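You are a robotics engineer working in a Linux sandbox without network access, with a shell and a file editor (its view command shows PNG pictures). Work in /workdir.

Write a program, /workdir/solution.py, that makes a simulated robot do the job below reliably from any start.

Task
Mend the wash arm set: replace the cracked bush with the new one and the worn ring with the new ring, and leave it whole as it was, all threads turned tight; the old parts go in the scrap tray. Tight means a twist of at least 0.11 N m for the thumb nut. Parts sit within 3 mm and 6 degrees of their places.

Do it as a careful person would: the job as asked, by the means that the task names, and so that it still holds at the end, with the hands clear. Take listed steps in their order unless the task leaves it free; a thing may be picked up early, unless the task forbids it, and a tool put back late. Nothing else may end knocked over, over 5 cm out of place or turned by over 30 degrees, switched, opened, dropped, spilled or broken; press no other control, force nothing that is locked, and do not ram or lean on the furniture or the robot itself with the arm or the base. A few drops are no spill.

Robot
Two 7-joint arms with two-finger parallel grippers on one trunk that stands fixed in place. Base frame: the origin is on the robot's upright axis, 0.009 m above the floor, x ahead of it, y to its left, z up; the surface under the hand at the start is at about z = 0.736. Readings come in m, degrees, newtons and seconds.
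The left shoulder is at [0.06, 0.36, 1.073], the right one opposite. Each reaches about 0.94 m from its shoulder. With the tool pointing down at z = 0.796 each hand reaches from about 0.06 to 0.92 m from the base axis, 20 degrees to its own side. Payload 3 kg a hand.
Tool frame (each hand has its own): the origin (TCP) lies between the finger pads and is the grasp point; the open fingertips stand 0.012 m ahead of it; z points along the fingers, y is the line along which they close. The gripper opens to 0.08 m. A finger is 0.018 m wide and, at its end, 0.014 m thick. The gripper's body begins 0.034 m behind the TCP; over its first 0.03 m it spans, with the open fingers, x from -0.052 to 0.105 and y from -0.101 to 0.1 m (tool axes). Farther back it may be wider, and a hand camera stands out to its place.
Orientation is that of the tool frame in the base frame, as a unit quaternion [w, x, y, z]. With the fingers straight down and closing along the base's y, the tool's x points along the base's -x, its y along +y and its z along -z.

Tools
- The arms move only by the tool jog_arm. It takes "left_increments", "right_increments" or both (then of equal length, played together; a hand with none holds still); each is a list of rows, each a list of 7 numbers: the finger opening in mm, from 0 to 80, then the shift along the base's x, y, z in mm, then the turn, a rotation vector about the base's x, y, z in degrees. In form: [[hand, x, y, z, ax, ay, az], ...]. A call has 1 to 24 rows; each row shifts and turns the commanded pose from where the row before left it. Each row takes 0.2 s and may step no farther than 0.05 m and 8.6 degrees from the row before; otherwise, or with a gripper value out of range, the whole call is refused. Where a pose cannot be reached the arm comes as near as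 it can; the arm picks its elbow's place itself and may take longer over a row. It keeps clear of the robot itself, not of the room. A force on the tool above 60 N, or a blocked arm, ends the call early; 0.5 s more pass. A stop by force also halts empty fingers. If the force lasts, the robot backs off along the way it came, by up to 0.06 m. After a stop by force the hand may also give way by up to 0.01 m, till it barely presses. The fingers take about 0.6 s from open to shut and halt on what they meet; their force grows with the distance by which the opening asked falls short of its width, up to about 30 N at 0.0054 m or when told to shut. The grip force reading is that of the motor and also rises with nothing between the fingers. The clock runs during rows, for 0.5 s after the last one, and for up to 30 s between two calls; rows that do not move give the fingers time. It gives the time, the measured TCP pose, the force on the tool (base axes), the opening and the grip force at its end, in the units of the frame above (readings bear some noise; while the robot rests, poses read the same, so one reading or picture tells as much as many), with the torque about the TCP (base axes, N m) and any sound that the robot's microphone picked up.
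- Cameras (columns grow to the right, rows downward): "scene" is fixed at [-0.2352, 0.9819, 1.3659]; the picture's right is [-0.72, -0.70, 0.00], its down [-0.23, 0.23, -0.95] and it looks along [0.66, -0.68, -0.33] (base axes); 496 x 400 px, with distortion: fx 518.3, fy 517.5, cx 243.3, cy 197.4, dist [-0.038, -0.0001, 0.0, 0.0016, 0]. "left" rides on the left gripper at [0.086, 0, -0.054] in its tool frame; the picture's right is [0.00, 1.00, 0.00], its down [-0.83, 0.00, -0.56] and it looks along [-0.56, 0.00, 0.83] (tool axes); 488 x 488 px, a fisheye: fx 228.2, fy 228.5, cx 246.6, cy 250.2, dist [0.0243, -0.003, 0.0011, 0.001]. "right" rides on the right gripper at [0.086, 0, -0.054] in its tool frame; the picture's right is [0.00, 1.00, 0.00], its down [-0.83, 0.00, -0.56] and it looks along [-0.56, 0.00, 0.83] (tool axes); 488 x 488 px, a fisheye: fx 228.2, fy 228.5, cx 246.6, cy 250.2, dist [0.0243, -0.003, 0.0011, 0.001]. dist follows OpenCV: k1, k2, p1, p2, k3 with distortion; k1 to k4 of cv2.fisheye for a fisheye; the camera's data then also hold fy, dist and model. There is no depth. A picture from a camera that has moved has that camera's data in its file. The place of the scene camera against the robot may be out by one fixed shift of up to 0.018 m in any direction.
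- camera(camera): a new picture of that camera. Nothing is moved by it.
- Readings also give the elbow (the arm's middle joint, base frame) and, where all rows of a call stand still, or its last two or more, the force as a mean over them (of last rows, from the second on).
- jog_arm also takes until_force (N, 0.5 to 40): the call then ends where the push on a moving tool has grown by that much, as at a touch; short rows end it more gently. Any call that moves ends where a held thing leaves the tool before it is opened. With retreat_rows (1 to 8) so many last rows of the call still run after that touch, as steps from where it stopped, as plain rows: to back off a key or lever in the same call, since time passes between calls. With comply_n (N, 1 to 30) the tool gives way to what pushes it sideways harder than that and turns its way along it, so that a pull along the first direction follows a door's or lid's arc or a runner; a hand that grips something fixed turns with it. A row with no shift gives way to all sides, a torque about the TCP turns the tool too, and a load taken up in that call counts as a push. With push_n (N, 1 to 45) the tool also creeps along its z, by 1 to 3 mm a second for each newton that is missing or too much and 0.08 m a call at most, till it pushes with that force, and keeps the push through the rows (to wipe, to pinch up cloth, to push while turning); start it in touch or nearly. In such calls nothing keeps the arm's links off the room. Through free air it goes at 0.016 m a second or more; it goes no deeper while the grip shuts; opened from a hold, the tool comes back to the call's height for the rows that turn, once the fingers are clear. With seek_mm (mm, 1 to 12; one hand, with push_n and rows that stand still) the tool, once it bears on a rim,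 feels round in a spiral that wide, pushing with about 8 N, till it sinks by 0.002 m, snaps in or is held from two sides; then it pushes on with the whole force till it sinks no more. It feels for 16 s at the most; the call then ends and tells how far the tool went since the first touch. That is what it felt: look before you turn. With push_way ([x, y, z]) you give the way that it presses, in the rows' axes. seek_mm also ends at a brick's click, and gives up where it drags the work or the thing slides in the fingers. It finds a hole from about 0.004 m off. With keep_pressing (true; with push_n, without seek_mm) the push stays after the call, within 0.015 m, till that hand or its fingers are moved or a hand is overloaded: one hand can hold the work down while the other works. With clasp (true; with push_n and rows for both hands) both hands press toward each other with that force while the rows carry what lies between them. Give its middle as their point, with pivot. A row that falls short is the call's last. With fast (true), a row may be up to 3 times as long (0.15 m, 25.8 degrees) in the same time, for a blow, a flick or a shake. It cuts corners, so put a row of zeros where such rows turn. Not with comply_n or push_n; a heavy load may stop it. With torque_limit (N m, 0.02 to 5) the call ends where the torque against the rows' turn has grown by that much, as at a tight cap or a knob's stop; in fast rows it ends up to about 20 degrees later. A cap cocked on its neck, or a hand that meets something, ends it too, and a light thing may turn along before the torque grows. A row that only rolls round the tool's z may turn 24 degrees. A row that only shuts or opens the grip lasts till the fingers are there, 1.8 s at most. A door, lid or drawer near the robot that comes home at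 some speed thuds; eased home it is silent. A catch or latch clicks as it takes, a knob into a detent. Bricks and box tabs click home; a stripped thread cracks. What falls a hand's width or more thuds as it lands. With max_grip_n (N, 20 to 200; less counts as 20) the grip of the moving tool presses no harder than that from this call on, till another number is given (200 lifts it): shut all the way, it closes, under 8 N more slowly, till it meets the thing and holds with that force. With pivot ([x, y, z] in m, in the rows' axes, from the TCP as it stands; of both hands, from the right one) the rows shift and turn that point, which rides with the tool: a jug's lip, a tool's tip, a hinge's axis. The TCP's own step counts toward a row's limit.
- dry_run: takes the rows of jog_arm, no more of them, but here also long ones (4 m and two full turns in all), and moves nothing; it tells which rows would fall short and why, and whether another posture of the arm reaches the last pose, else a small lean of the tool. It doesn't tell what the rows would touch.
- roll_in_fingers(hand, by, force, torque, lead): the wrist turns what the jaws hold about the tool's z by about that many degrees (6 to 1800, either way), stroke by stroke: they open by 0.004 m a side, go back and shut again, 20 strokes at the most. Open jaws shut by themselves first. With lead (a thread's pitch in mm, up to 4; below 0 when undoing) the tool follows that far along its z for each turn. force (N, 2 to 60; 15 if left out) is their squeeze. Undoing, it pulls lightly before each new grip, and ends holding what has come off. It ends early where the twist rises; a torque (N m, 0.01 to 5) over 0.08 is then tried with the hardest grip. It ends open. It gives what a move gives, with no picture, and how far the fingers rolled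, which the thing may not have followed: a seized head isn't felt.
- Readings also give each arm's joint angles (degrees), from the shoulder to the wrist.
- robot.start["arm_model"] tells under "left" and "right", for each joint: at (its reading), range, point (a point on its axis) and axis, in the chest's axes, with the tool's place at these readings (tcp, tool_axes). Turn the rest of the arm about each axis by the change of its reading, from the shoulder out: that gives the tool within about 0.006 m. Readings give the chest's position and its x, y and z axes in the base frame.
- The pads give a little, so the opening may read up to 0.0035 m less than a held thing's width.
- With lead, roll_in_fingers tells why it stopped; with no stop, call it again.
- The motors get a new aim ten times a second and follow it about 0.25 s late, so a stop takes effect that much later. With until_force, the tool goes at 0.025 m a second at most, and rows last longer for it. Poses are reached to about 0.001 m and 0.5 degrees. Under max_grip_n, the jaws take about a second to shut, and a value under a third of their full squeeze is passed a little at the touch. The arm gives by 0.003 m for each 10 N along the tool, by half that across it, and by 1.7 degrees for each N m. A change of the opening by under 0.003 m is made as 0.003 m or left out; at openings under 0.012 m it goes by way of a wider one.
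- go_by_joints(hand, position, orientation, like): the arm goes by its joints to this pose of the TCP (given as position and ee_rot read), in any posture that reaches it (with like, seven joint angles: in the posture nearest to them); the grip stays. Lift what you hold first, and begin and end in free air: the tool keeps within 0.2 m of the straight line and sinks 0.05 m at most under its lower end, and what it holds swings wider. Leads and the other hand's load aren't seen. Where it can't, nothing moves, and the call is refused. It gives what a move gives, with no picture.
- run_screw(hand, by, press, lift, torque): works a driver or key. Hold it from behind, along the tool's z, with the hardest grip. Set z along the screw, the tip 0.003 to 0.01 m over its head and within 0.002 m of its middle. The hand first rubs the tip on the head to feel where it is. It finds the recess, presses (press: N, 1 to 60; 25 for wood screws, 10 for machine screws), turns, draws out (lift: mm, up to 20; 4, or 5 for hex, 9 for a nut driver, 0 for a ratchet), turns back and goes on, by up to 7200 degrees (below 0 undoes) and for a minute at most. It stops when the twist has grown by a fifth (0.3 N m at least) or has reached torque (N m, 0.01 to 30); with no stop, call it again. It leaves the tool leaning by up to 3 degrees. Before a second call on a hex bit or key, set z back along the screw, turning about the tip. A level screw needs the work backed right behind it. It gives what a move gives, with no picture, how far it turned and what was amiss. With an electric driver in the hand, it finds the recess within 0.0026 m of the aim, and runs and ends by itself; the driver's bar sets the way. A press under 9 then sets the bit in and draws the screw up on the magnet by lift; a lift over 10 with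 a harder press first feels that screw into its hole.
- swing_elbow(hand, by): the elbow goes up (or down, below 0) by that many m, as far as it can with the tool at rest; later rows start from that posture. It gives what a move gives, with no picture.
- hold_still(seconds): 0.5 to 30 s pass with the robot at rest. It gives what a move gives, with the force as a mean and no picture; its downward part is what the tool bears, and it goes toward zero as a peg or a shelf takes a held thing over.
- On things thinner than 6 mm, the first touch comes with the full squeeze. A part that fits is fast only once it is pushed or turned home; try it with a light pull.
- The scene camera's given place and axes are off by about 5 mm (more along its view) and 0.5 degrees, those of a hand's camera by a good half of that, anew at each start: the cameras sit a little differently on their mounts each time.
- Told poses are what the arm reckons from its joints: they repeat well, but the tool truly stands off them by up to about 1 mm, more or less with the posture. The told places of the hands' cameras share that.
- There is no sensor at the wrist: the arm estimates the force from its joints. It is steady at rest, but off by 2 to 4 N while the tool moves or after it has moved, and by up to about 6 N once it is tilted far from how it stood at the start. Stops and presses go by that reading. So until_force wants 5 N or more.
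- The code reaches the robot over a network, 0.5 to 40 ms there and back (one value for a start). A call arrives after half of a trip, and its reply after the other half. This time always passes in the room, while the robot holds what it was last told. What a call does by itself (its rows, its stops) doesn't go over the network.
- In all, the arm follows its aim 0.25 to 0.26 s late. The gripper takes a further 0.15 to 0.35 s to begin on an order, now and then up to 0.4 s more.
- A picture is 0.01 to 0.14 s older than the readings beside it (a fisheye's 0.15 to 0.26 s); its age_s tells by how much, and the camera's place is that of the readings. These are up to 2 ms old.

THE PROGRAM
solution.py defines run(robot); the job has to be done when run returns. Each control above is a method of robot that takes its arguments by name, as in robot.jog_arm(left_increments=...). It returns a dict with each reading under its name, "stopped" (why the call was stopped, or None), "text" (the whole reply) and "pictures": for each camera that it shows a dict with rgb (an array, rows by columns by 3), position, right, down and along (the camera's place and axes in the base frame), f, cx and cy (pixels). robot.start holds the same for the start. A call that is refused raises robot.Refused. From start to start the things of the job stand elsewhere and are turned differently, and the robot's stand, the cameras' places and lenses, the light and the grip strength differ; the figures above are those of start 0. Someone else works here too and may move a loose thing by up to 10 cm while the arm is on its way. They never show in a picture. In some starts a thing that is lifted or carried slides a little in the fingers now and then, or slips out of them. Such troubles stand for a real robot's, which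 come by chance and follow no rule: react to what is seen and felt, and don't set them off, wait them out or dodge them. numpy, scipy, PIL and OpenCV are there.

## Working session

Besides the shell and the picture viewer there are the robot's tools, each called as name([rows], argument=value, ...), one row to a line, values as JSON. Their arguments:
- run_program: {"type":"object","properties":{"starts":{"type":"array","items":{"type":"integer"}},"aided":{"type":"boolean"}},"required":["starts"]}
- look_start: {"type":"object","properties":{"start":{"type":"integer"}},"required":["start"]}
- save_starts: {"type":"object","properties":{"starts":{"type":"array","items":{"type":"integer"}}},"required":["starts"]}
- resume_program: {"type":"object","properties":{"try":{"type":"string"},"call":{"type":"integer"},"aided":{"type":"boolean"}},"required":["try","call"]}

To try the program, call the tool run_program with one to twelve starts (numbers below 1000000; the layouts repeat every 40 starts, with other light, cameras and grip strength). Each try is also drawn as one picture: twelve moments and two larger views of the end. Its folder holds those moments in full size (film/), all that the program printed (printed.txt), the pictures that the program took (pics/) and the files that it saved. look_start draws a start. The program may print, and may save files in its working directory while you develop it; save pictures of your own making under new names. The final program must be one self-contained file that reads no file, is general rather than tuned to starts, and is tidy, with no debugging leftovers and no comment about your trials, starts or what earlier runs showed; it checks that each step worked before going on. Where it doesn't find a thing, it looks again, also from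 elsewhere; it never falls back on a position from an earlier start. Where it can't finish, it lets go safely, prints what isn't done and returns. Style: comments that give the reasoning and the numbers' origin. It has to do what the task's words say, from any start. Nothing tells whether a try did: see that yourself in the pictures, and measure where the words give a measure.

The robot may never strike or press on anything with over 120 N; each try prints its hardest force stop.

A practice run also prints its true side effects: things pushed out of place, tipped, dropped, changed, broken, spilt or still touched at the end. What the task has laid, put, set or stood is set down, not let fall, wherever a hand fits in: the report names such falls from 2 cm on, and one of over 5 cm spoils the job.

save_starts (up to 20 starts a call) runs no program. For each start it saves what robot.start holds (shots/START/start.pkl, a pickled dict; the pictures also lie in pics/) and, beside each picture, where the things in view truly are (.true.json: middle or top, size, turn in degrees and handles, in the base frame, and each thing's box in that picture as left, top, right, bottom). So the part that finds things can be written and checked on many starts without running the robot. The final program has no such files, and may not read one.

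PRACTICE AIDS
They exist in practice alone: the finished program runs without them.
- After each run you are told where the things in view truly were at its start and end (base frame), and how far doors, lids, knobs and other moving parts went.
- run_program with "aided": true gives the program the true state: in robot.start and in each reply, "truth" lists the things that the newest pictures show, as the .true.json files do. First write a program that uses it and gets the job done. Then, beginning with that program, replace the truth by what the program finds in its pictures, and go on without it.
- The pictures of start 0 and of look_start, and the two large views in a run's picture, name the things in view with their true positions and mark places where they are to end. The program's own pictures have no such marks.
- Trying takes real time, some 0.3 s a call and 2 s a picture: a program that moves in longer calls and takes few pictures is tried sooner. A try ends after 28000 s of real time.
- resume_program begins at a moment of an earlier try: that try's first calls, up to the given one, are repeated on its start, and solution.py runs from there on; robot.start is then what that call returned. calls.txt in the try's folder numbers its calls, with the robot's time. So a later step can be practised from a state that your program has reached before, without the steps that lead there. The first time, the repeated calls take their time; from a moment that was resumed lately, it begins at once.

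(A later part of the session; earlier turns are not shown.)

```bash
cd /workdir/dev && sed -n 420,860p sol.py
```

```text
def sample(image, pixels):
    pixels = np.asarray(pixels, np.float32)
    values = cv2.remap(image, pixels.reshape(len(pixels), -1, 2), None, cv2.INTER_LINEAR)
    return values.reshape(pixels.shape[:-1] + image.shape[2:])


def gradients(image):
    return cv2.Scharr(image, -1, 1, 0) / 32, cv2.Scharr(image, -1, 0, 1) / 32


def edge_directions(log_image, blur):
    """Each pixel's edge direction as cosine and sine of twice its angle.

    Contrast beyond 3 % a pixel counts no more, so that faint edges weigh as much as
    glaring ones, and grain next to nothing.
    """
    gx, gy = gradients(log_image)
    tensor = np.dstack([(gy * gy - gx * gx).sum(2), -2 * (gx * gy).sum(2), (gx * gx + gy * gy).sum(2)])
    tensor = cv2.GaussianBlur(tensor, (0, 0), blur)
    return tensor[..., :2] / (tensor[..., 2:] + 0.03 ** 2)


def doubled(directions):
    angle = 2 * np.arctan2(directions[..., 1], directions[..., 0])
    return np.stack([np.cos(angle), np.sin(angle)], -1)


def is_green(log_colours):
    red, green, blue = np.moveaxis(log_colours, -1, 0)
    return (green - red > 0.14) & (green - blue > 0.1) & (green > np.log(45))


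class View:
    """A picture from a hand's camera. mount corrects the camera's told place, in tool axes."""

    def __init__(self, picture, tool):
        self.lens, self.tool = picture, tool
        self.hand = []      # the hand's own solids, as far as they are to hide things
        axes = np.column_stack([picture["right"], picture["down"], picture["along"]])
        self.told = tool.inverse() @ Pose(1000 * np.asarray(picture["position"]), axes)
        self.set_mount(Pose())
        image = cv2.GaussianBlur(np.asarray(picture["rgb"], np.float32), (0, 0), 0.7)
        self.gradients = gradients(image)
        self.log = np.log(image + 5)
        # Exposure and colour cast change from picture to picture; the board is the reference.
        green = self.log[is_green(self.log)]
        self.grey = (np.median(green, 0) - np.insert(BOARD_COLOUR, 1, 0) if len(green) > 2000
                     else np.log([140.0] * 3))

    def set_mount(self, mount):
        self.mount, self.camera = mount, self.tool @ mount @ self.told

    def project(self, points):
        lens, seen = self.lens, self.camera.local(points)
        off_axis = np.hypot(seen[..., 0], seen[..., 1]) + 1e-9
        angle = np.arctan2(off_axis, seen[..., 2])
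        scale = angle * np.polyval([*lens["dist"][::-1], 1], angle ** 2) / off_axis
        return seen[..., :2] * scale[..., None] * (lens["f"], lens["fy"]) + (lens["cx"], lens["cy"])

    def sees(self, points, blockers=()):
        """Which points lie in the image circle, behind neither the hand nor a (pose, solids)."""
        pixels, size = self.project(points), len(self.log)
        seen = (apart(pixels, (self.lens["cx"], self.lens["cy"])) < 0.52 * size)
        seen &= (abs(pixels - size / 2) < size / 2 - 4).all(-1)
        for pose, solids in [(self.tool, self.hand), *blockers]:
            eye, local = pose.local(self.camera.p), pose.local(points[seen])
            seen[seen] = ~np.any([solid.hides(eye, local) for solid in solids], 0)
        return seen

    def likeness(self, log_colours, colour):
        """From 0 to 1. Strong colours vary more with the light, and brightness most."""
        red, green, blue = np.moveaxis(log_colours - self.grey, -1, 0)
        spread = [0.13 + 0.25 * np.hypot(*colour[:2])] * 2 + [0.45 + 0.3 * abs(colour[2])]
        off = (np.stack([red - green, blue - green, green], -1) - colour) / spread
        return np.exp(-0.5 * (off ** 2).sum(-1))

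    @cached_property
    def edge_field(self):
        return edge_directions(self.log, 1.3)

    def best_shift(self, edges, pose, shifts):
        """Of the shifts, the one at which the edges run most like the picture's: (agreement, pose)."""
        points = pose.world(edges[:, :3]) + shifts[:, None]
        pixels = self.project(points)
        expected = doubled(self.project(points + 0.1 * edges[:, 3:] @ pose.R.T) - pixels)
        agreement = (sample(self.edge_field, pixels) * expected).sum(-1).mean(1)
        return agreement.max(), Pose(pose.p + shifts[agreement.argmax()], pose.R)

    def nearest_edges(self, points, directions, reach):
        """For each model point the best edge within reach pixels: its pixel, normal and weight."""
        pixels = self.project(points)
        normals = (self.project(points + 0.1 * directions) - pixels)[:, ::-1] * (-1, 1)
        normals /= np.linalg.norm(normals, axis=1, keepdims=True) + 1e-12
        offsets = np.arange(-reach - 0.5, reach + 0.6, 0.5)
        across = pixels[:, None] + offsets[:, None] * normals[:, None]
        slope = sum(sample(g, across) * normals[:, None, k, None] for k, g in enumerate(self.gradients))
        slope = cv2.GaussianBlur(np.linalg.norm(slope, axis=-1), (3, 1), 0)
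        before, at, after = slope[:, :-2], slope[:, 1:-1], slope[:, 2:]
        peaks = at * ((at > before) & (at >= after)) * np.exp(-(offsets[1:-1] / reach) ** 2)
        peak = np.arange(len(points)), peaks.argmax(1)
        before, at, after, found = before[peak], at[peak], after[peak], peaks[peak] > 0
        offset = offsets[peak[1] + 1] + found * 0.25 * (before - after) / np.minimum(before - 2 * at + after, -1e-6)
        # Grain makes slopes of 1 to 2 grey levels a pixel.
        return pixels + offset[:, None] * normals, normals, found * at ** 2 / (at ** 2 + 2.5 ** 2)

    def plan(self, centre, radius, cell):
        """A level square of points round centre, the colours seen there and which are seen."""
        axis = np.arange(-(radius // cell), radius // cell + 1) * cell
        points = centre + np.dstack([*np.meshgrid(axis, axis), np.zeros((len(axis),) * 2)])
        seen = cv2.resize(np.float32(self.sees(points[::3, ::3])), points.shape[:2]) > 0.9
        return points, sample(self.log, self.project(points)), seen

    def candidates(self, thing, centre, radius, allowed, count=6):
        """Likely poses of an upright thing at allowed places within radius of centre, at centre's height.

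        The picture is flattened onto the level of the thing's upper side. There it
        looks the same wherever it lies, so one template of edges and colour finds it.
        """
        cell, level = 2.0, thing.patch[0, 2]
        edges = thing.outline(np.array([0.1, 0, 1000]))
        edges = edges[abs(edges[:, 2] - level) < 7]
        rim = int(np.hypot(*edges[:, :2].T).max() / cell) + 1
        points, colours, seen = self.plan(centre + level * UP, radius + rim * cell, cell)
        layers = np.dstack([edge_directions(colours, 0.7), self.likeness(colours, thing.colour)])
        layers = np.float32(layers * seen[..., None])
        yaws = np.arange(0, 180, 2.0) if thing.long else [self.tool.yaw]
        scores = []
        for yaw in yaws:
            template, axes = np.zeros((2 * rim + 1, 2 * rim + 1, 3), np.float32), turn(z=yaw)
            x, y = np.rint(edges[:, :3] @ axes.T / cell).astype(int).T[:2] + rim
            np.add.at(template[..., :2], (y, x), doubled(edges[:, 3:] @ axes.T) / len(edges))
            x, y = np.rint(thing.patch @ axes.T / cell).astype(int).T[:2] + rim
            np.add.at(template[..., 2], (y, x), 0.6 / len(x))
            scores.append(cv2.matchTemplate(layers, template, cv2.TM_CCORR))
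        score, best_yaw, points = np.max(scores, 0), np.argmax(scores, 0), points[rim:-rim, rim:-rim]
        score[~allowed(points)] = -1
        poses = []
        for _ in range(count):
            at = np.unravel_index(score.argmax(), score.shape)
            poses.append(upright(points[at] - level * UP, yaws[best_yaw[at]]))
            score[apart(points, points[at]) < 12] = -1
        return poses


class Fit(NamedTuple):
    pose: Pose
    match: float      # the share of the visible outline that lies on an edge
    visible: float    # the share of the outline that is in view
    count: int        # the points of it that are in view


def fit(views, outline, pose, play, solids=(), blockers=(), reaches=(8, 5, 3, 2), mount_play=(0,) * 6):
    """Move an outline onto the edges in the views.

    play is the expected error of pose, as three shifts and three turns in its own axes;
    0 fixes one. mount_play frees the views' mount in the same way. solids are the
    thing's own, which hide parts of its outline. Each round looks for edges in a
    narrower band, and edges that disagree with the rest lose their weight.
    """
    play, mounts = np.array([*play, *mount_play], float), [view.mount for view in views]
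    free, state, pairs = np.flatnonzero(play), np.zeros(12), []

    def misses(state):
        placed = pose.nudged(state[:6])
        for view, mount in zip(views, mounts):
            view.set_mount(mount.nudged(state[6:]))
        return np.concatenate([((view.project(placed.world(points)) - pixels) * normals).sum(1)
                               for view, points, pixels, normals, _ in pairs])

    for reach in reaches:
        placed, pairs, shares = pose.nudged(state[:6]), [], []
        for view in views:
            edges = outline(placed.local(view.camera.p))
            seen = view.sees(placed.world(edges[:, :3]), [*blockers, (placed, solids)])
            shares.append(seen.mean())
            if seen.sum() > 12:
                points, directions = edges[seen, :3], edges[seen, 3:] @ placed.R.T
                pairs.append((view, points, *view.nearest_edges(placed.world(points), directions, reach)))
        if not pairs:
            return Fit(placed, 0, 0, 0)
        strength, miss = np.concatenate([pair[-1] for pair in pairs]), misses(state)
        slopes = np.column_stack([(misses(state + 0.05 * np.eye(12)[k]) - miss) / 0.05 for k in free])
        step = np.zeros(len(free))
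        for scale in np.geomspace(reach / 2, max(0.5, reach / 6), 6):
            weighted = slopes.T * strength / (1 + ((miss + slopes @ step) / scale) ** 2) ** 2
            step = -np.linalg.solve(weighted @ slopes + np.diag(play[free] ** -2),
                                    weighted @ miss + state[free] / play[free] ** 2)
        state[free] += step
        miss = misses(state)
    return Fit(pose.nudged(state[:6]), np.mean(strength * np.exp(-miss ** 2)), np.mean(shares), len(miss))


def sight_fingers(view, opening):
    """Where the fingers appear to be, as a nudge of the tool, or None if they can't be made out.

    The camera sits up to 8 mm off its told place. The fingers are always in the picture
    and their true place is known, so they tell that error.
    """
    edges = finger_outline(opening)
    shifts = grid(np.arange(-9, 10, 3), np.arange(-9, 10), np.arange(-9, 10)) @ turn(y=36).T  # x along the view
    _, guess = view.best_shift(edges, view.tool, shifts @ view.tool.R.T)
    found = fit([view], lambda eye: edges, guess, (3, 3, 3, 0.3, 0, 0.3), reaches=(4, 3, 2))
    seen = view.tool.inverse() @ found.pose
    return np.append(seen.p, turn_vector(seen.R)) if found.match > 0.7 else None


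def find_board(views, height):
    """The board's pose (origin in the middle of its top), from a rough height; or None."""
    green = False
    for view in views:
        points, colours, seen = view.plan(np.array([650, 0, height]), 750, 5)
        green = green | (seen & is_green(colours))
    green = cv2.morphologyEx(np.uint8(green), cv2.MORPH_OPEN, np.ones((3, 3)))
    count, labels, stats, _ = cv2.connectedComponentsWithStats(green)
    fits = []
    for label in 1 + np.argsort(-stats[1:, cv2.CC_STAT_AREA])[:2]:
        middle, _, angle = cv2.minAreaRect(np.float32(points[labels == label][:, :2]))
        fits.append(fit(views, board_outline, upright((*middle, height), wrap(angle, 90)),
                        (20, 20, 20, 0, 0, 5), reaches=(16, 12, 8, 5, 3)))
    found = max(fits, key=lambda found: found.match, default=None)
    return found.pose if found and found.match > 0.35 else None


# ---------------------------------------------------------------------------------
# Motion
# ---------------------------------------------------------------------------------

@dataclass(frozen=True)
class Aim:
    """A place of the TCP. Upright, the camera looks along yaw; lean lifts the camera's side."""
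    p: np.ndarray
    yaw: float
    lean: float = 0
    tip: tuple = (0, 0, 0)      # a further turn in base axes, towards the other hand

    @property
    def tool(self):
        return Pose(self.p, turn(z=self.yaw) @ turn(y=self.lean + 180))

    def at(self, z):
        return replace(self, p=np.append(self.p[:2], z))

    def raised(self, by):
        return self.at(self.p[2] + by)


class Hand:
    """One arm: its latest readings, what it holds, and its moves."""

    def __init__(self, robot, side):
        self.robot, self.side = robot, side
        self.sign = 1 if side == "left" else -1
        self.shoulder = np.array([60.0, 360 * self.sign, 1073])
        self.jaws = 80            # the opening asked for
        self.part = None          # what it holds
        self.hold = None          # that part's pose in tool axes
        self.span = None          # and its width where it is held
        self.resting = False
        self.mount = Pose()
        self.sightings = []       # of the fingers, for the mount
        self.calibrated = False
        self.read(robot.start)
        self.home = list(self.joints)

    def read(self, reply, sent=None, way=np.zeros(3)):
        """Take in the readings after a call that was to bring the tool along way to the pose sent.

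        Rows add to the commanded pose, round which the tool strays by 0.5. That pose is
        not told, so it is kept track of; rows from the measured one would add the strays up.
        """
        w, x, y, z = reply[f"{self.side}_ee_rot"]
        self.tool = Pose(1000 * np.array(reply[f"{self.side}_position"]), Rotation.from_quat([x, y, z, w]).as_matrix())
        self.opening = 1000 * reply[f"{self.side}_opening"]
        self.joints = reply[f"{self.side}_joint angles"]
        self.stopped = reply.get("stopped") or ""
        fell_short = any("out of reach" in key for key in reply)
        if sent and (self.stopped or fell_short):
            sent = Pose(sent.p + way * (way @ (self.tool.p - sent.p)), sent.R)
            sent = sent if sent.differs(self.tool, 100) < 3 else None
        self.sent = sent or self.tool
        if self.part:
            self.part.pose = self.tool @ self.hold
            if self.opening < self.span - 6:     # the pads give by 3.5 at most
                part, self.part = self.part, None
                part.dropped = True
                raise Mishap(f"the {part.name} slipped out of the fingers")
        if fell_short:
            raise Mishap(f"the {self.side} hand fell short")

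    def yaw_at(self, p, roll):
        """The yaw at p with the wrist rolled so far from the arm's line; it rolls from -219 to 109."""
        out = p - self.shoulder
        return np.degrees(np.arctan2(out[1], out[0])) + self.sign * roll

    def posed(self, aim):
        """The tool's pose at an aim. At arm's length it points outward by up to 4 degrees, which gains 15."""
        tool = aim.tool
        out = tool.world((0, 0, -WRIST)) - self.shoulder
        stretch = np.linalg.norm(out)
        by = np.clip(np.degrees((stretch - STRETCH) / WRIST), 0, 4)
        return Pose(tool.p, turn(*by * np.cross(out / stretch, UP)) @ tool.R)

    def aim_at(self, p, offset, yaw, lean=0):
        """The aim that brings the point offset, in tool axes, to p."""
        rough = Aim(p - Aim(p, yaw, lean).tool.R @ offset, yaw, lean)
        return replace(rough, p=p - self.posed(rough).R @ offset)

    @property
    def aim(self):
        """The aim nearest to the commanded pose; its yaw is the twist that is left when the tool is set upright."""
        middle, axes = self.yaw_at(self.sent.p, -55), self.sent.R @ turn(y=180)
        yaw = middle + wrap(np.degrees(np.arctan2(axes[1, 0] - axes[0, 1], axes[0, 0] + axes[1, 1])) - middle)
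        x, _, z = turn(z=-yaw) @ axes[:, 2]
        lean = np.degrees(np.arctan2(x, z)) if z > 0.5 else 0       # any further, and it is tipped
        return Aim(self.sent.p, yaw, next((usual for usual in (0, LEAN) if abs(lean - usual) < 7), lean))

    def view(self, picture):
        """A picture of this hand's camera as a View; the first few also calibrate the mount."""
        view = View(picture, self.tool)
        if not self.calibrated and self.opening > 50:
            sighting = sight_fingers(view, self.opening)
            if sighting is not None:
                self.sightings.append(sighting)
                self.mount = Pose().nudged(np.median(self.sightings, 0)).inverse()
                self.calibrated = len(self.sightings) == 4
        view.hand = hand_solids(self.opening)
        view.set_mount(self.mount)
        return view

    def look(self):
        time.sleep(SETTLE)
        return self.view(self.robot.camera(camera=self.side)["pictures"][self.side])

    def rows(self, route, step, swing):
        """Rows through the aims of a route, none longer than step or turning more than swing."""
        rows, start, last = [], self.aim, self.sent
        for end in route:
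            askew = turn_vector(last.R @ self.posed(start).R.T)
            tilts = sum(self.posed(aim).differs(aim.tool, 180 / np.pi) for aim in (start, end))
            turns = np.hypot(end.yaw - start.yaw, end.lean - start.lean) + np.linalg.norm(end.tip - askew)
            count = 1 + int(max(np.linalg.norm(end.p - start.p) / step, turns / (swing - min(tilts, swing / 2))))
            for share in np.arange(1, count + 1) / count:
                tool = self.posed(Aim(start.p + share * (end.p - start.p), start.yaw + share * (end.yaw - start.yaw),
                                      start.lean + share * (end.lean - start.lean)))
                tool.R = turn(*askew + share * (end.tip - askew)) @ tool.R
                rows.append([self.jaws, *(tool.p - last.p), *turn_vector(tool.R @ last.R.T)])
                last = tool
            start = end
        return np.array(rows)

    def can_reach(self, route):
        reply = self.robot.dry_run(**{f"{self.side}_increments": self.rows(route, 200, 30)[:24].tolist()})
        return "every row is in reach" in reply["text"]

    def jog(self, rows, **options):
        rows, sent = np.array(rows, float), self.sent
        for row in rows:
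            sent = Pose(sent.p + row[1:4], turn(*row[4:]) @ sent.R)
        self.resting = False
        reply = self.robot.jog_arm(**{f"{self.side}_increments": rows.tolist()}, **options)
        self.read(reply, sent, rows[-1, 1:4] / (np.linalg.norm(rows[-1, 1:4]) + 1e-6))

    def go(self, *route, step=42):
        """Through free air."""
        rows = self.rows(route, step, 8.4)
        for first in range(0, len(rows), 24):
            self.jog(rows[first:first + 24])
            if self.stopped:
                raise Mishap(f"the {self.side} hand was stopped: {self.stopped}")
        self.catch_up()

    def catch_up(self):
        """Where nothing holds the tool back, a difference of over 1 is an error in keeping track."""
        self.sent = self.sent.toward(self.tool, 1 - 1 / max(1.2, self.sent.differs(self.tool, 100)))

    def lower(self, *route):
        """Down among the things, at 0.1 m/s: should it meet one, the late stop adds at most 40 N to the 60."""
        self.go(*route, step=20)

    def feel(self, *route, force=TOUCH):
        """Slowly, up to a touch. Tells whether there was one."""
        rows = self.rows(route, 20, 4)
        self.jog(rows, until_force=force)
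        behind, way = self.tool.p - self.sent.p, rows[-1, 1:4]
        if self.stopped or -behind @ way <= 3 * np.linalg.norm(way):
            return bool(self.stopped)
        # At full stretch the arm gives by 1 mm a newton, so it can be held back without a stop.
        self.jog([[self.jaws, *behind, 0, 0, 0]])
        return True

    def seek(self):
        """Press down lightly, feeling round in a spiral, till what is held sinks over what it bears on."""
        still = {f"{self.side}_increments": [[self.jaws, 0, 0, 0, 0, 0, 0]]}
        self.read(self.robot.jog_arm(**still, push_n=8, push_way=[0, 0, -1], seek_mm=4))

    @property
    def sags(self):
        """Whether the elbow has swung far out and down, which turns joints 1 and 3 against each other."""
        return abs(self.joints[0] - self.joints[2]) > 90

    def raise_elbow(self):
        x, y, z, w = Rotation.from_matrix(self.sent.R).as_quat()
        try:
            self.read(self.robot.go_by_joints(hand=self.side, position=list(self.sent.p / 1000),
                                              orientation=[w, x, y, z], like=self.home))
        except self.robot.Refused as refusal:
            print(f"The {self.side} arm keeps its posture: {refusal}")

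    def set_jaws(self, opening):
        self.jaws = opening
        self.jog([[opening, 0, 0, 0, 0, 0, 0]])

    def grasp(self, part, span):
        self.set_jaws(0)
        if part.pose.tilt > TIPPED:       # then any of its sides may lie between the jaws
            span = max(self.opening, 12)
        if not -4 < self.opening - span < 3:
            raise Mishap(f"the jaws shut to {self.opening:.0f} mm, not on the {part.name}")
        self.take(part, span)

    def take(self, part, span):
        """Note that the part is held. The jaws centre what they grip by its middle."""
        self.part, self.span = part, span
        self.hold = self.tool.inverse() @ part.facing(part.pose, self.tool)
        if not part.back:
            self.hold.p[1] -= self.hold.world(part.middle)[1]

    def release(self, room):
        self.part.dropped, self.part = self.part.pose.tilt > TIPPED, None
        self.set_jaws(self.span + room)

    def roll(self, opening, by, rise, **options):
        """Set the jaws, then roll about the tool's axis, in rows of the 24 degrees allowed for that."""
        self.jaws, count = opening, int(abs(by) / 23.9) + 1
        row = [opening, 0, 0, rise / count, *-self.sent.R[:, 2] * by / count]
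        self.jog([[opening, 0, 0, 0, 0, 0, 0]] + [row] * count, **options)
        if opening:
            self.catch_up()


# ---------------------------------------------------------------------------------
```

```bash
cd /workdir/dev && sed -n 860,1330p sol.py
```

```text
# ---------------------------------------------------------------------------------
# The work place: where things are, and where there is room
# ---------------------------------------------------------------------------------

class Find(NamedTuple):
    score: float      # 1 if all of the thing is in view, and agrees in edges and colour
    pose: Pose
    doubt: float


def best(finds):
    return max(filter(None, finds), key=lambda found: found.score, default=None)


class Bench:
    def __init__(self, board):
        self.board = board
        self.stand, self.tray = make_stand(), make_tray()
        self.nut, self.rinse_arm, self.wash_arm = make_nut(), make_rinse_arm(), make_wash_arm()
        self.old_bush = make_bush("cracked bush", (0.24, -0.5, -0.1))
        self.old_ring = make_ring("worn ring", (0.09, -0.4, 0.15))
        self.new_bush = make_bush("new bush", (0, 0, 0.4))
        self.new_ring = make_ring("new ring", (-0.38, 0.35, -0.15))
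        self.parts = [self.nut, self.rinse_arm, self.wash_arm, self.old_bush, self.old_ring, self.new_bush, self.new_ring]
        self.things = [self.stand, self.tray, *self.parts]
        self.stack = []           # the parts on the spindle, from the foot up

    def overhang(self, p):
        """How far p lies beyond the board's nearest edge, and the way out across that edge."""
        local = self.board.local(p)[:2]
        axis = (abs(local) - BOARD).argmax()
        return abs(local[axis]) - BOARD[axis], np.sign(local[axis]) * self.board.R[:, axis]

    def floor(self, p):
        """The height of the tray's floor, the stand's plate, the board or the table under p."""
        if self.in_tray(p):
            return self.board.p[2] + TRAY_FLOOR
        if (abs(self.stand.pose.local(p)[:2]) < PLATE[:2]).all():
            return self.board.p[2] + PLATE[2]
        return self.board.p[2] - BOARD_THICKNESS * (self.overhang(p)[0] > 0)

    def grounded(self, thing, pose):
        return upright((*pose.p[:2], self.floor(pose.p) if isinstance(thing, Part) else self.board.p[2]), pose.yaw)

    def ways_to_lie(self, thing, pose):
        """How a thing may lie at about that pose: at the board's edge on it, beside it or tipped over it."""
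        flat, (beyond, out) = self.grounded(thing, pose), self.overhang(pose.p)
        if thing.long or not -10 < beyond < thing.width / 2 + 10:
            return [flat]
        beyond = np.clip(beyond, 0, thing.width / 2)
        slope, on_board = BOARD_THICKNESS / (beyond + thing.width / 2), np.append(pose.p[:2], self.board.p[2])
        return [Pose(on_board, flat.R), Pose(on_board - BOARD_THICKNESS * UP, flat.R),
                Pose(on_board - beyond * slope * UP, turn(*np.degrees(np.arctan(slope)) * np.cross(UP, out)) @ flat.R)]

    def lies_askew(self, thing):
        return thing.dropped and (thing.pose.tilt > 6 or abs(thing.pose.p[2] - self.floor(thing.pose.p)) > 3)

    def may_lie_at(self, thing, p):
        """Stand and tray are on the board or overhang its front; parts may also lie before or beside it."""
        x, y, _ = np.moveaxis(self.board.local(p), -1, 0)
        if isinstance(thing, Part):
            return x < BOARD[0] - 15
        return (-BOARD[0] - 20 < x) & (x < BOARD[0] - 45) & (abs(y) < BOARD[1])

    def in_tray(self, p):
        return bool(self.tray.pose) and (abs(self.tray.pose.local(p)[:2]) < (55, 40)).all()

    def seat(self, part):
        return self.stand.pose @ Pose(part.seat * UP)

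    def place(self, thing, pose):
        if thing is self.stand:
            for part in self.stack:
                part.pose = pose @ thing.pose.inverse() @ part.pose
        thing.pose = pose

    def blockers(self, *but):
        return [(thing.stance(thing.pose), thing.solids) for thing in self.things if thing.pose and thing not in but]

    def gap(self, points, blockers):
        """The least distance of points to the blockers and to what is off limits."""
        return min(solid.gap(pose.local(points))
                   for pose, solids in [*blockers, (self.board, OFF_LIMITS)] for solid in solids)

    def confirm(self, view, thing, guesses, play, least_likeness=0.25):
        """The best Find from any of the guesses that agrees in edges and colour, or None."""
        finds, blockers = [], self.blockers(thing)
        for guess in guesses:
            pose, match, visible, _ = fit([view], thing.outline, guess, play, thing.solids, blockers)
            patch = pose.world(thing.patch)
            patch = patch[view.sees(patch, blockers)]
            if match > 0.4 and visible > 0.3 and len(patch):
                likeness = view.likeness(sample(view.log, view.project(patch)), thing.colour).mean()
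                # A ray that is a little off misses by more the longer and the flatter it is.
                doubt = (0.5 + (np.linalg.norm(pose.p - view.camera.p) / 200) ** 2) / visible
                if likeness > least_likeness:
                    finds.append(Find(match + 0.3 * (likeness - 1) + 0.2 * (visible - 1), pose, doubt))
        return best(finds)

    def find(self, view, thing, radius):
        """The Find of a thing that stands or lies, or None.

        It is sought where it was and, unless it is plain to see there, within radius.
        """
        def guesses(pose):
            top, eye = thing.patch.mean(0), view.camera.p
            ray = pose.world(top) - eye
            return [Pose(way.p + eye + ray * (way.world(top) - eye)[2] / ray[2] - way.world(top), way.R)
                    for way in self.ways_to_lie(thing, pose)]     # each moved so that its top stays on the ray

        def plausible(found):
            # One corner of the stand or the tray looks like the next, so a turn has to be earned.
            turned = abs(wrap(found.pose.yaw - thing.pose.yaw, 180)) if thing.long and thing.pose else 0
            return found._replace(score=found.score - 0.05 - 0.15 * turned / 90)

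        if self.lies_askew(thing):
            return self.confirm(view, thing, [thing.pose], (1, 1, 1, 0.5, 0.5, 0.5), 0)
        tilt = 2 * (not thing.long)
        play = (5, 5, isinstance(thing, Part), tilt, tilt, 5 * thing.long)
        found = thing.pose and self.confirm(view, thing, guesses(thing.pose), play)
        if not found or found.score < 0.68:
            centre = np.append((thing.pose or self.board).p[:2], self.board.p[2])
            for candidate in view.candidates(thing, centre, radius, lambda p: self.may_lie_at(thing, p)):
                other = self.confirm(view, thing, guesses(candidate), play)
                # Clutter can pass for a small outline more easily than for a long one.
                if other and other.score > (0.32 if thing.long else 0.44):
                    found = best([found, plausible(other)])
        return found and found._replace(pose=thing.facing(found.pose, thing.pose or found.pose))

    def find_fallen(self, views, part, centre):
        """The pose of a part that may have landed on any side and on top of anything, or None.

        The views show the place round centre from different sides. So free a fit would take
        to clutter in one of them, but not in all.
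        """
        blockers, play = self.blockers(part), (5, 5, 5, 10, 10, 5 * part.long)
        if part.long:
            attitudes = [turn(x=roll) for roll in range(0, 360, 45)]
        else:
            attitudes = [turn(z=yaw) @ turn(y=tilt) for tilt in range(0, 181, 20)
                         for yaw in np.linspace(0, 360, 1 + int(15 * np.sin(np.radians(tilt))), endpoint=False)]

        def guesses(view, flat):
            """Every attitude, at the height on the ray through an upright candidate that suits it best."""
            ray = view.camera.p - flat.world(part.patch.mean(0))
            shifts = grid(range(-6, 7, 3), range(-6, 7, 3), [0, 15, 35, 70, 110]) @ [(1, 0, 0), (0, 1, 0), ray / ray[2]]
            poses = [flat @ Pose(part.middle, axes) @ Pose(-part.middle) for axes in attitudes]
            trials = [view.best_shift(part.outline(pose.local(view.camera.p))[::2], pose, shifts) for pose in poses]
            return [fit([view], part.outline, pose, play, part.solids, blockers).pose
                    for _, pose in sorted(trials, key=lambda trial: -trial[0])[:3]]

        def judged(guess):
            pose, match, _, count = fit(views, part.outline, guess, play, part.solids, blockers, (12, 8, 5, 3, 2))
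            # Points half way down show its colour from any side.
            patch = pose.world(part.patch * (1, 1, 1 if part.long else 0.5))
            likeness = np.mean([view.likeness(sample(view.log, view.project(patch)), part.colour) for view in views])
            self.dbg.append((pose, match, count, likeness))
            if match > 0.4 and all(np.linalg.norm(pose.world(part.middle) - other.p) > 20 for other, _ in blockers):
                return Find((match - 0.25) * count * (likeness + 0.2), pose, 3)

        self.dbg = []
        rough = best(judged(guess) for view in views
                     for flat in view.candidates(part, centre, 250, lambda p: self.may_lie_at(part, p))
                     for guess in guesses(view, flat))
        if not rough:
            return None
        turned = [part.stance(rough.pose) @ Pose(part.middle, axes) @ Pose(-part.middle) for axes in attitudes]
        pose = best([rough, *map(judged, turned)]).pose
        return pose @ Pose(2 * part.middle, turn(x=180)) if part.reversible and pose.tilt > 90 else pose

    def find_held(self, view, part):
        """The Find of a part in the fingers, or None. Between flat pads it can only slide and pitch."""
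        hold, eye = view.tool.inverse() @ part.pose, part.pose.local(view.camera.p)
        edges = part.outline(eye)
        edges = edges[view.sees(part.pose.world(edges[:, :3]), [(part.pose, part.solids)])]
        # The leaning hand sees a round part nearly along its axis, where its pitch does not show.
        shows_pitch = part.long or np.hypot(*eye[:2]) > 0.5 * eye[2]
        slides = grid(np.arange(-9, 10, 1.5), [0], np.arange(-6, 19, 1.5)) @ view.tool.R.T
        trials = [view.best_shift(edges, view.tool @ Pose(R=turn(y=pitch)) @ hold, slides)
                  for pitch in (range(-36, 37, 3) if shows_pitch else [0])]
        guesses = [pose for _, pose in sorted(trials, key=lambda trial: -trial[0])[:8]]
        play = (3, 0.3, 3, 0.5, 8 if shows_pitch else 0.5, 1.5 * part.long)
        stayed = self.confirm(view, part, [part.pose], play, DIM)
        slid = self.confirm(view, part, guesses, play, DIM)
        return slid if slid and not (stayed and stayed.score > slid.score - 0.03) else stayed

    def locate(self, thing, *views, radius=MOVED):
        """Measure a thing anew, in the view that shows it best; tells whether it was found."""
        found = best(self.find(view, thing, radius) for view in views)
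        if found:
            self.place(thing, found.pose)
            thing.doubt = found.doubt
        return bool(found)

    def follow(self, thing, view):
        """Like locate, but unless the thing has plainly moved, what was known keeps its weight."""
        found = self.find(view, thing, MOVED)
        if found:
            _, pose, doubt = found
            if pose.differs(thing.pose, 100 * thing.long) > 1.5 * doubt:
                thing.doubt = MOVED
            self.place(thing, thing.pose.toward(pose, thing.doubt ** 2 / (thing.doubt ** 2 + doubt ** 2)))
            thing.doubt = min(thing.doubt, doubt)
        return bool(found)

    def locate_on_spindle(self, view, part, heights):
        """Update a part that is on the spindle, with its foot at about one of the heights."""
        turned = wrap(part.pose.yaw - self.stand.pose.yaw, 180)
        for yaws in ([0, -8, 8], range(15, 166, 6)) if part.long else ([0],):
            guesses = [self.stand.pose @ upright(height * UP, wrap(turned + yaw, 180)) for height in heights for yaw in yaws]
            # The bores have up to 1 mm of play on the spindle.
            found = self.confirm(view, part, guesses, (0.5, 0.5, 2, 0, 0, 5 * part.long), DIM)
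            if found and apart(found.pose.p, self.stand.pose.p) < 6:
                part.pose = found.pose
                return True
        return False

    def refresh(self, view, *but):
        """Keep up with all that lies near the hand and in plain view."""
        for thing in self.things:
            if thing.pose and thing not in (*self.stack, *but) and apart(thing.pose.p, view.tool.p) < 300:
                blockers = self.blockers(thing, *(self.stack if thing is self.stand else ()))
                if view.sees(thing.pose.world(thing.patch), blockers).mean() > 0.8:
                    self.follow(thing, view)


# ---------------------------------------------------------------------------------
# The job
# ---------------------------------------------------------------------------------

class Job:
    def __init__(self, robot):
        self.robot = robot
        self.hands = [Hand(robot, "left"), Hand(robot, "right")]
        self.bench = None
        self.main = None          # the hand that works at the spindle

    def steps(self):
        return [
            ("find the set, the new parts and the tray", self.survey),
            ("take the thumb nut off", lambda: self.lay_aside(self.bench.nut)),
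            ("take the rinse arm off", lambda: self.lay_aside(self.bench.rinse_arm)),
            ("put the worn ring in the tray", lambda: self.scrap(self.bench.old_ring)),
            ("take the wash arm off", lambda: self.lay_aside(self.bench.wash_arm)),
            ("put the cracked bush in the tray", lambda: self.scrap(self.bench.old_bush)),
            ("fit the new bush", lambda: self.mount(self.bench.new_bush)),
            ("lay the new ring ready", lambda: self.lay_ready(self.bench.new_ring)),
            ("lay the thumb nut ready", lambda: self.lay_ready(self.bench.nut)),
            ("put the wash arm back", lambda: self.mount(self.bench.wash_arm)),
            ("fit the new ring", lambda: self.mount(self.bench.new_ring)),
            ("put the rinse arm back", lambda: self.mount(self.bench.rinse_arm)),
            ("screw the thumb nut on tight", lambda: self.mount(self.bench.nut)),
            ("check that the rinse arm is still in line", lambda: self.line_up(self.bench.rinse_arm)),
            ("check that the old parts are still in the tray", self.check_tray),
        ]

    # ----- getting about

    @property
    def carry(self):
        return self.bench.board.p[2] + CARRY

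    def along_board(self, hand):
        """The yaw at which the hand's camera is on its own side and looks along the board."""
        return self.bench.board.yaw - 90 * hand.sign

    def nearer_hand(self, thing):
        return min(self.hands, key=lambda hand: apart(hand.shoulder, thing.pose.p))

    def route(self, hand, aim, start=None):
        """Up, over and to the aim at carrying height or above."""
        start, aim = start or hand.aim, aim.at(max(aim.p[2], self.carry))
        route = [start.at(self.carry)] if start.p[2] < self.carry - 3 else []

        def drawn_in(point):
            # Upright, the tool reaches 800; leaning it has to start well inside that.
            out = (point.p - hand.shoulder) * min(1, 700 / apart(point.p, hand.shoulder))
            return Aim(hand.shoulder + out, point.yaw).at(self.carry + 10)

        if start.lean > LEAN / 2 > aim.lean:
            route.append(drawn_in(start))
        elif start.lean < LEAN / 2 < aim.lean:
            route.append(drawn_in(aim))
        elif hand.part and hand.part.long and abs(aim.yaw - start.yaw) > 10:
            route.append(replace(start.at(self.carry), yaw=aim.yaw))     # swing it where it lay
        return route + [aim]

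    def rest(self, hand):
        """Out to the hand's own side, 300 over the board, clear of the work and the other arm."""
        if not hand.resting:
            hand.go(*self.route(hand, Aim(np.array([400, 530 * hand.sign, self.carry + 134]), 0)))
            if hand.sags:
                hand.raise_elbow()
            hand.resting = True

    def travel(self, hand, aim):
        for other in self.hands:
            if other is not hand:
                self.rest(other)
        hand.go(*self.route(hand, aim))

    def first_in_reach(self, options, deeper=0):
        """The first (hand, aim, ...) that the arm can go down to, or so much deeper, and come back from; or None."""
        for option in options:
            hand, aim = option[:2]
            for other in self.hands:
                if other is not hand:
                    self.rest(other)
            back = self.route(hand, replace(aim, lean=0), aim)[:-1]
            if hand.can_reach(self.route(hand, aim) + [aim.raised(-deeper)] + back):
                return option
        return None

    # ----- looking

    def survey(self):
        views = [hand.view(self.robot.start["pictures"][hand.side]) for hand in self.hands]
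        whole = make_whole_set()
        for x in (500, 620, 400, None):
            # The table is told to be at about 736; the fit finds the board's true height.
            board = find_board(views, 750)
            if board:
                self.bench = bench = Bench(board)
                if bench.locate(whole, *views, radius=300):
                    break
            if x is None:
                raise Stuck("the board with the stand is not to be seen")
            for hand in self.hands:
                hand.go(Aim(np.array([x, 220 * hand.sign, 1080]), 0))
            views = [hand.look() for hand in self.hands]
        self.main = self.nearer_hand(whole)
        views += self.calibrate(whole)
        bench.stand.pose, bench.stand.doubt = whole.pose, 1.5
        bench.stack = [bench.old_bush, bench.wash_arm, bench.old_ring, bench.rinse_arm, bench.nut]
        for part in bench.stack:
            part.pose = bench.seat(part)
        for thing in (bench.tray, bench.new_bush, bench.new_ring):
            if not bench.locate(thing, *views, radius=480):
                self.search(thing)

    def calibrate(self, whole):
        """Look at the whole set from three sides, for its height and the turn of the camera's mount.

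        A bore has to meet the spindle within about 1 mm. The fingers tell the camera's place
        well enough for that, but not its pitch, which shows when opposite views have to agree.
        """
        bench, hand, views = self.bench, self.main, []
        for _ in range(ATTEMPTS):
            before = whole.pose
            yaw = [bench.board.yaw, self.along_board(hand), hand.yaw_at(before.p, -55) - STROKE / 2][len(views)]
            ahead = 0 if views else -70
            self.travel(hand, Aim(before.p + bench.board.R @ (ahead, 0, CARRY - ahead), yaw))
            view = hand.look()
            if not bench.locate(whole, view):
                self.search(whole)
            views = views + [view] if apart(before.p, whole.pose.p) < (8 if views else 30) else []
            if len(views) == 3:
                break
        else:
            raise Stuck("the stand does not stay in its place")
        found = fit(views, whole.outline, whole.pose, (3, 3, 5, 0, 0, 2), whole.solids,
                    reaches=(10, 8, 5, 3, 2), mount_play=(0.1, 0.1, 0.1, 0.3, 0.3, 0.3))
        if found.match < 0.5 or not hand.sightings:
            raise Stuck("the views of the set do not agree")
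        hand.mount, hand.calibrated = views[-1].mount, True
        whole.pose, bench.board.p[2] = found.pose, found.pose.p[2]
        bench.board = fit(views, board_outline, bench.board, (5, 5, 0, 0, 0, 0.5)).pose
        return views

    def look_round(self, spot):
        """Views of a spot from up to three sides."""
        bench, views = self.bench, []
        hand = min(self.hands, key=lambda hand: apart(hand.shoulder, spot) + 80 * hand.resting)
        for roll in (50, -50, -170):
            yaw = bench.board.yaw + roll * hand.sign
            aims = [Aim(spot - turn(z=yaw) @ (short, 0, 0) - bench.board.R @ (nearer, 0, 0), yaw).at(self.carry)
                    for nearer in (0, 50, 100, 150) for short in (40, 0)]
            option = self.first_in_reach((hand, aim) for aim in aims if apart(aim.p, hand.shoulder) < 800
                                         and bench.gap(aim.tool.world(hand_points(80)), []) > MARGIN)
            if option:
                hand.jaws = 80
                self.travel(*option)
                views.append(hand.look())
        return views

    def search_fallen(self, part):
        """Look round the place where a part fell, and then round others, till it is found right below."""
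        bench = self.bench
        spots = sorted(bench.board.world(grid([-200, 0], [-280, 0, 280], [0])), key=lambda spot: apart(spot, part.pose.p))
        for spot in [part.pose.p, *spots]:
            for near in (40, 80):
                pose = bench.find_fallen(self.look_round(spot), part, np.append(spot[:2], bench.board.p[2]))
                if not pose:
                    break
                if apart(pose.p, spot) < near:
                    part.pose = pose
                    return
                spot = pose.p
        raise Stuck(f"the {part.name} is not to be found")

    def search(self, thing):
        """Look for a thing from one place after another, beginning near where it was."""
        bench = self.bench
        spots = list(bench.board.world(grid([-180, -20], [-250, 0, 250], [CARRY + 50])))
        if thing.pose:
            spots.sort(key=lambda spot: apart(spot, thing.pose.p))
        for roll in (0, -90):
            for spot in spots:
                hand = min(self.hands, key=lambda hand: apart(hand.shoulder, spot) + 150 * hand.resting)
                aim = Aim(spot, bench.board.yaw + roll * hand.sign)
                if self.first_in_reach([(hand, aim)]):
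                    self.travel(hand, aim)
                    if bench.locate(thing, hand.look(), radius=480):
                        return
        raise Stuck(f"the {thing.name} is not to be found")

    def look_at_stand(self, hand):
        view = hand.look()
        if not self.bench.follow(self.bench.stand, view):
            raise Mishap("the stand is not where it was")
        return view

    def check_hold(self, hand, view):
        """Measure the held part in the fingers; tells whether it was made out."""
        found = self.bench.find_held(view, hand.part)
        if found:
            hand.part.pose, hand.hold = found.pose, hand.tool.inverse() @ found.pose
        return bool(found)

    def recover(self, part):
        """After a mishap: lay down what is still held, draw back and find the part again."""
        bench = self.bench
        hand = next((hand for hand in self.hands if not hand.resting), self.main)
        if hand.part:
            self.lift(hand)
            self.lay_down(hand, self.main, part.lean)
            return
        hand.set_jaws(max(hand.jaws, part.width + 12))
        hand.go(hand.aim.at(max(self.carry, hand.tool.p[2])))
        view = hand.look()
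        if not bench.follow(bench.stand, view) and apart(part.pose.p, bench.stand.pose.p) < 60:
            self.search(bench.stand)
        if part in bench.stack:
            bench.stack.remove(part)
        if apart(part.pose.p, bench.stand.pose.p) < 60:
            self.travel(self.main, Aim(bench.stand.pose.p, self.along_board(self.main)))
            view = self.look_at_stand(self.main)
            if bench.locate_on_spindle(view, part, np.arange(part.seat, STUD + 2, 6)):
                bench.stack.append(part)
                return
        part.pose = bench.grounded(part, part.pose)
        if part.dropped or not bench.locate(part, view):
            self.search_fallen(part)
            part.dropped |= part.pose.tilt > TIPPED

    # ----- choosing grips and places

    def grips(self, hand, part, pose, lean, room, blockers, margin=MARGIN):
        """Aims at which the hand holds the part at pose, as (cost, aim), the best first.

        room is how much wider than the part the jaws will open there. margin is to shrink from
        plan to grip, so that a millimetre's difference between two looks overthrows no plan.
        """
        holding, axes, pose = hand.part is part, pose.R, part.stance(pose)
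        if lean:
            # The wrist stays on the inner side of the arm's line, or its joints would flip over.
            # They have most room where it is about 690 from the shoulder.
            yaws = hand.yaw_at(pose.p, np.arange(-170, -25, 10))
            costs = [abs(apart(Aim(pose.p, yaw, lean).tool.world((0, 0, -WRIST)), hand.shoulder) - 690) / 60
                     for yaw in yaws]
        elif part.long:
```

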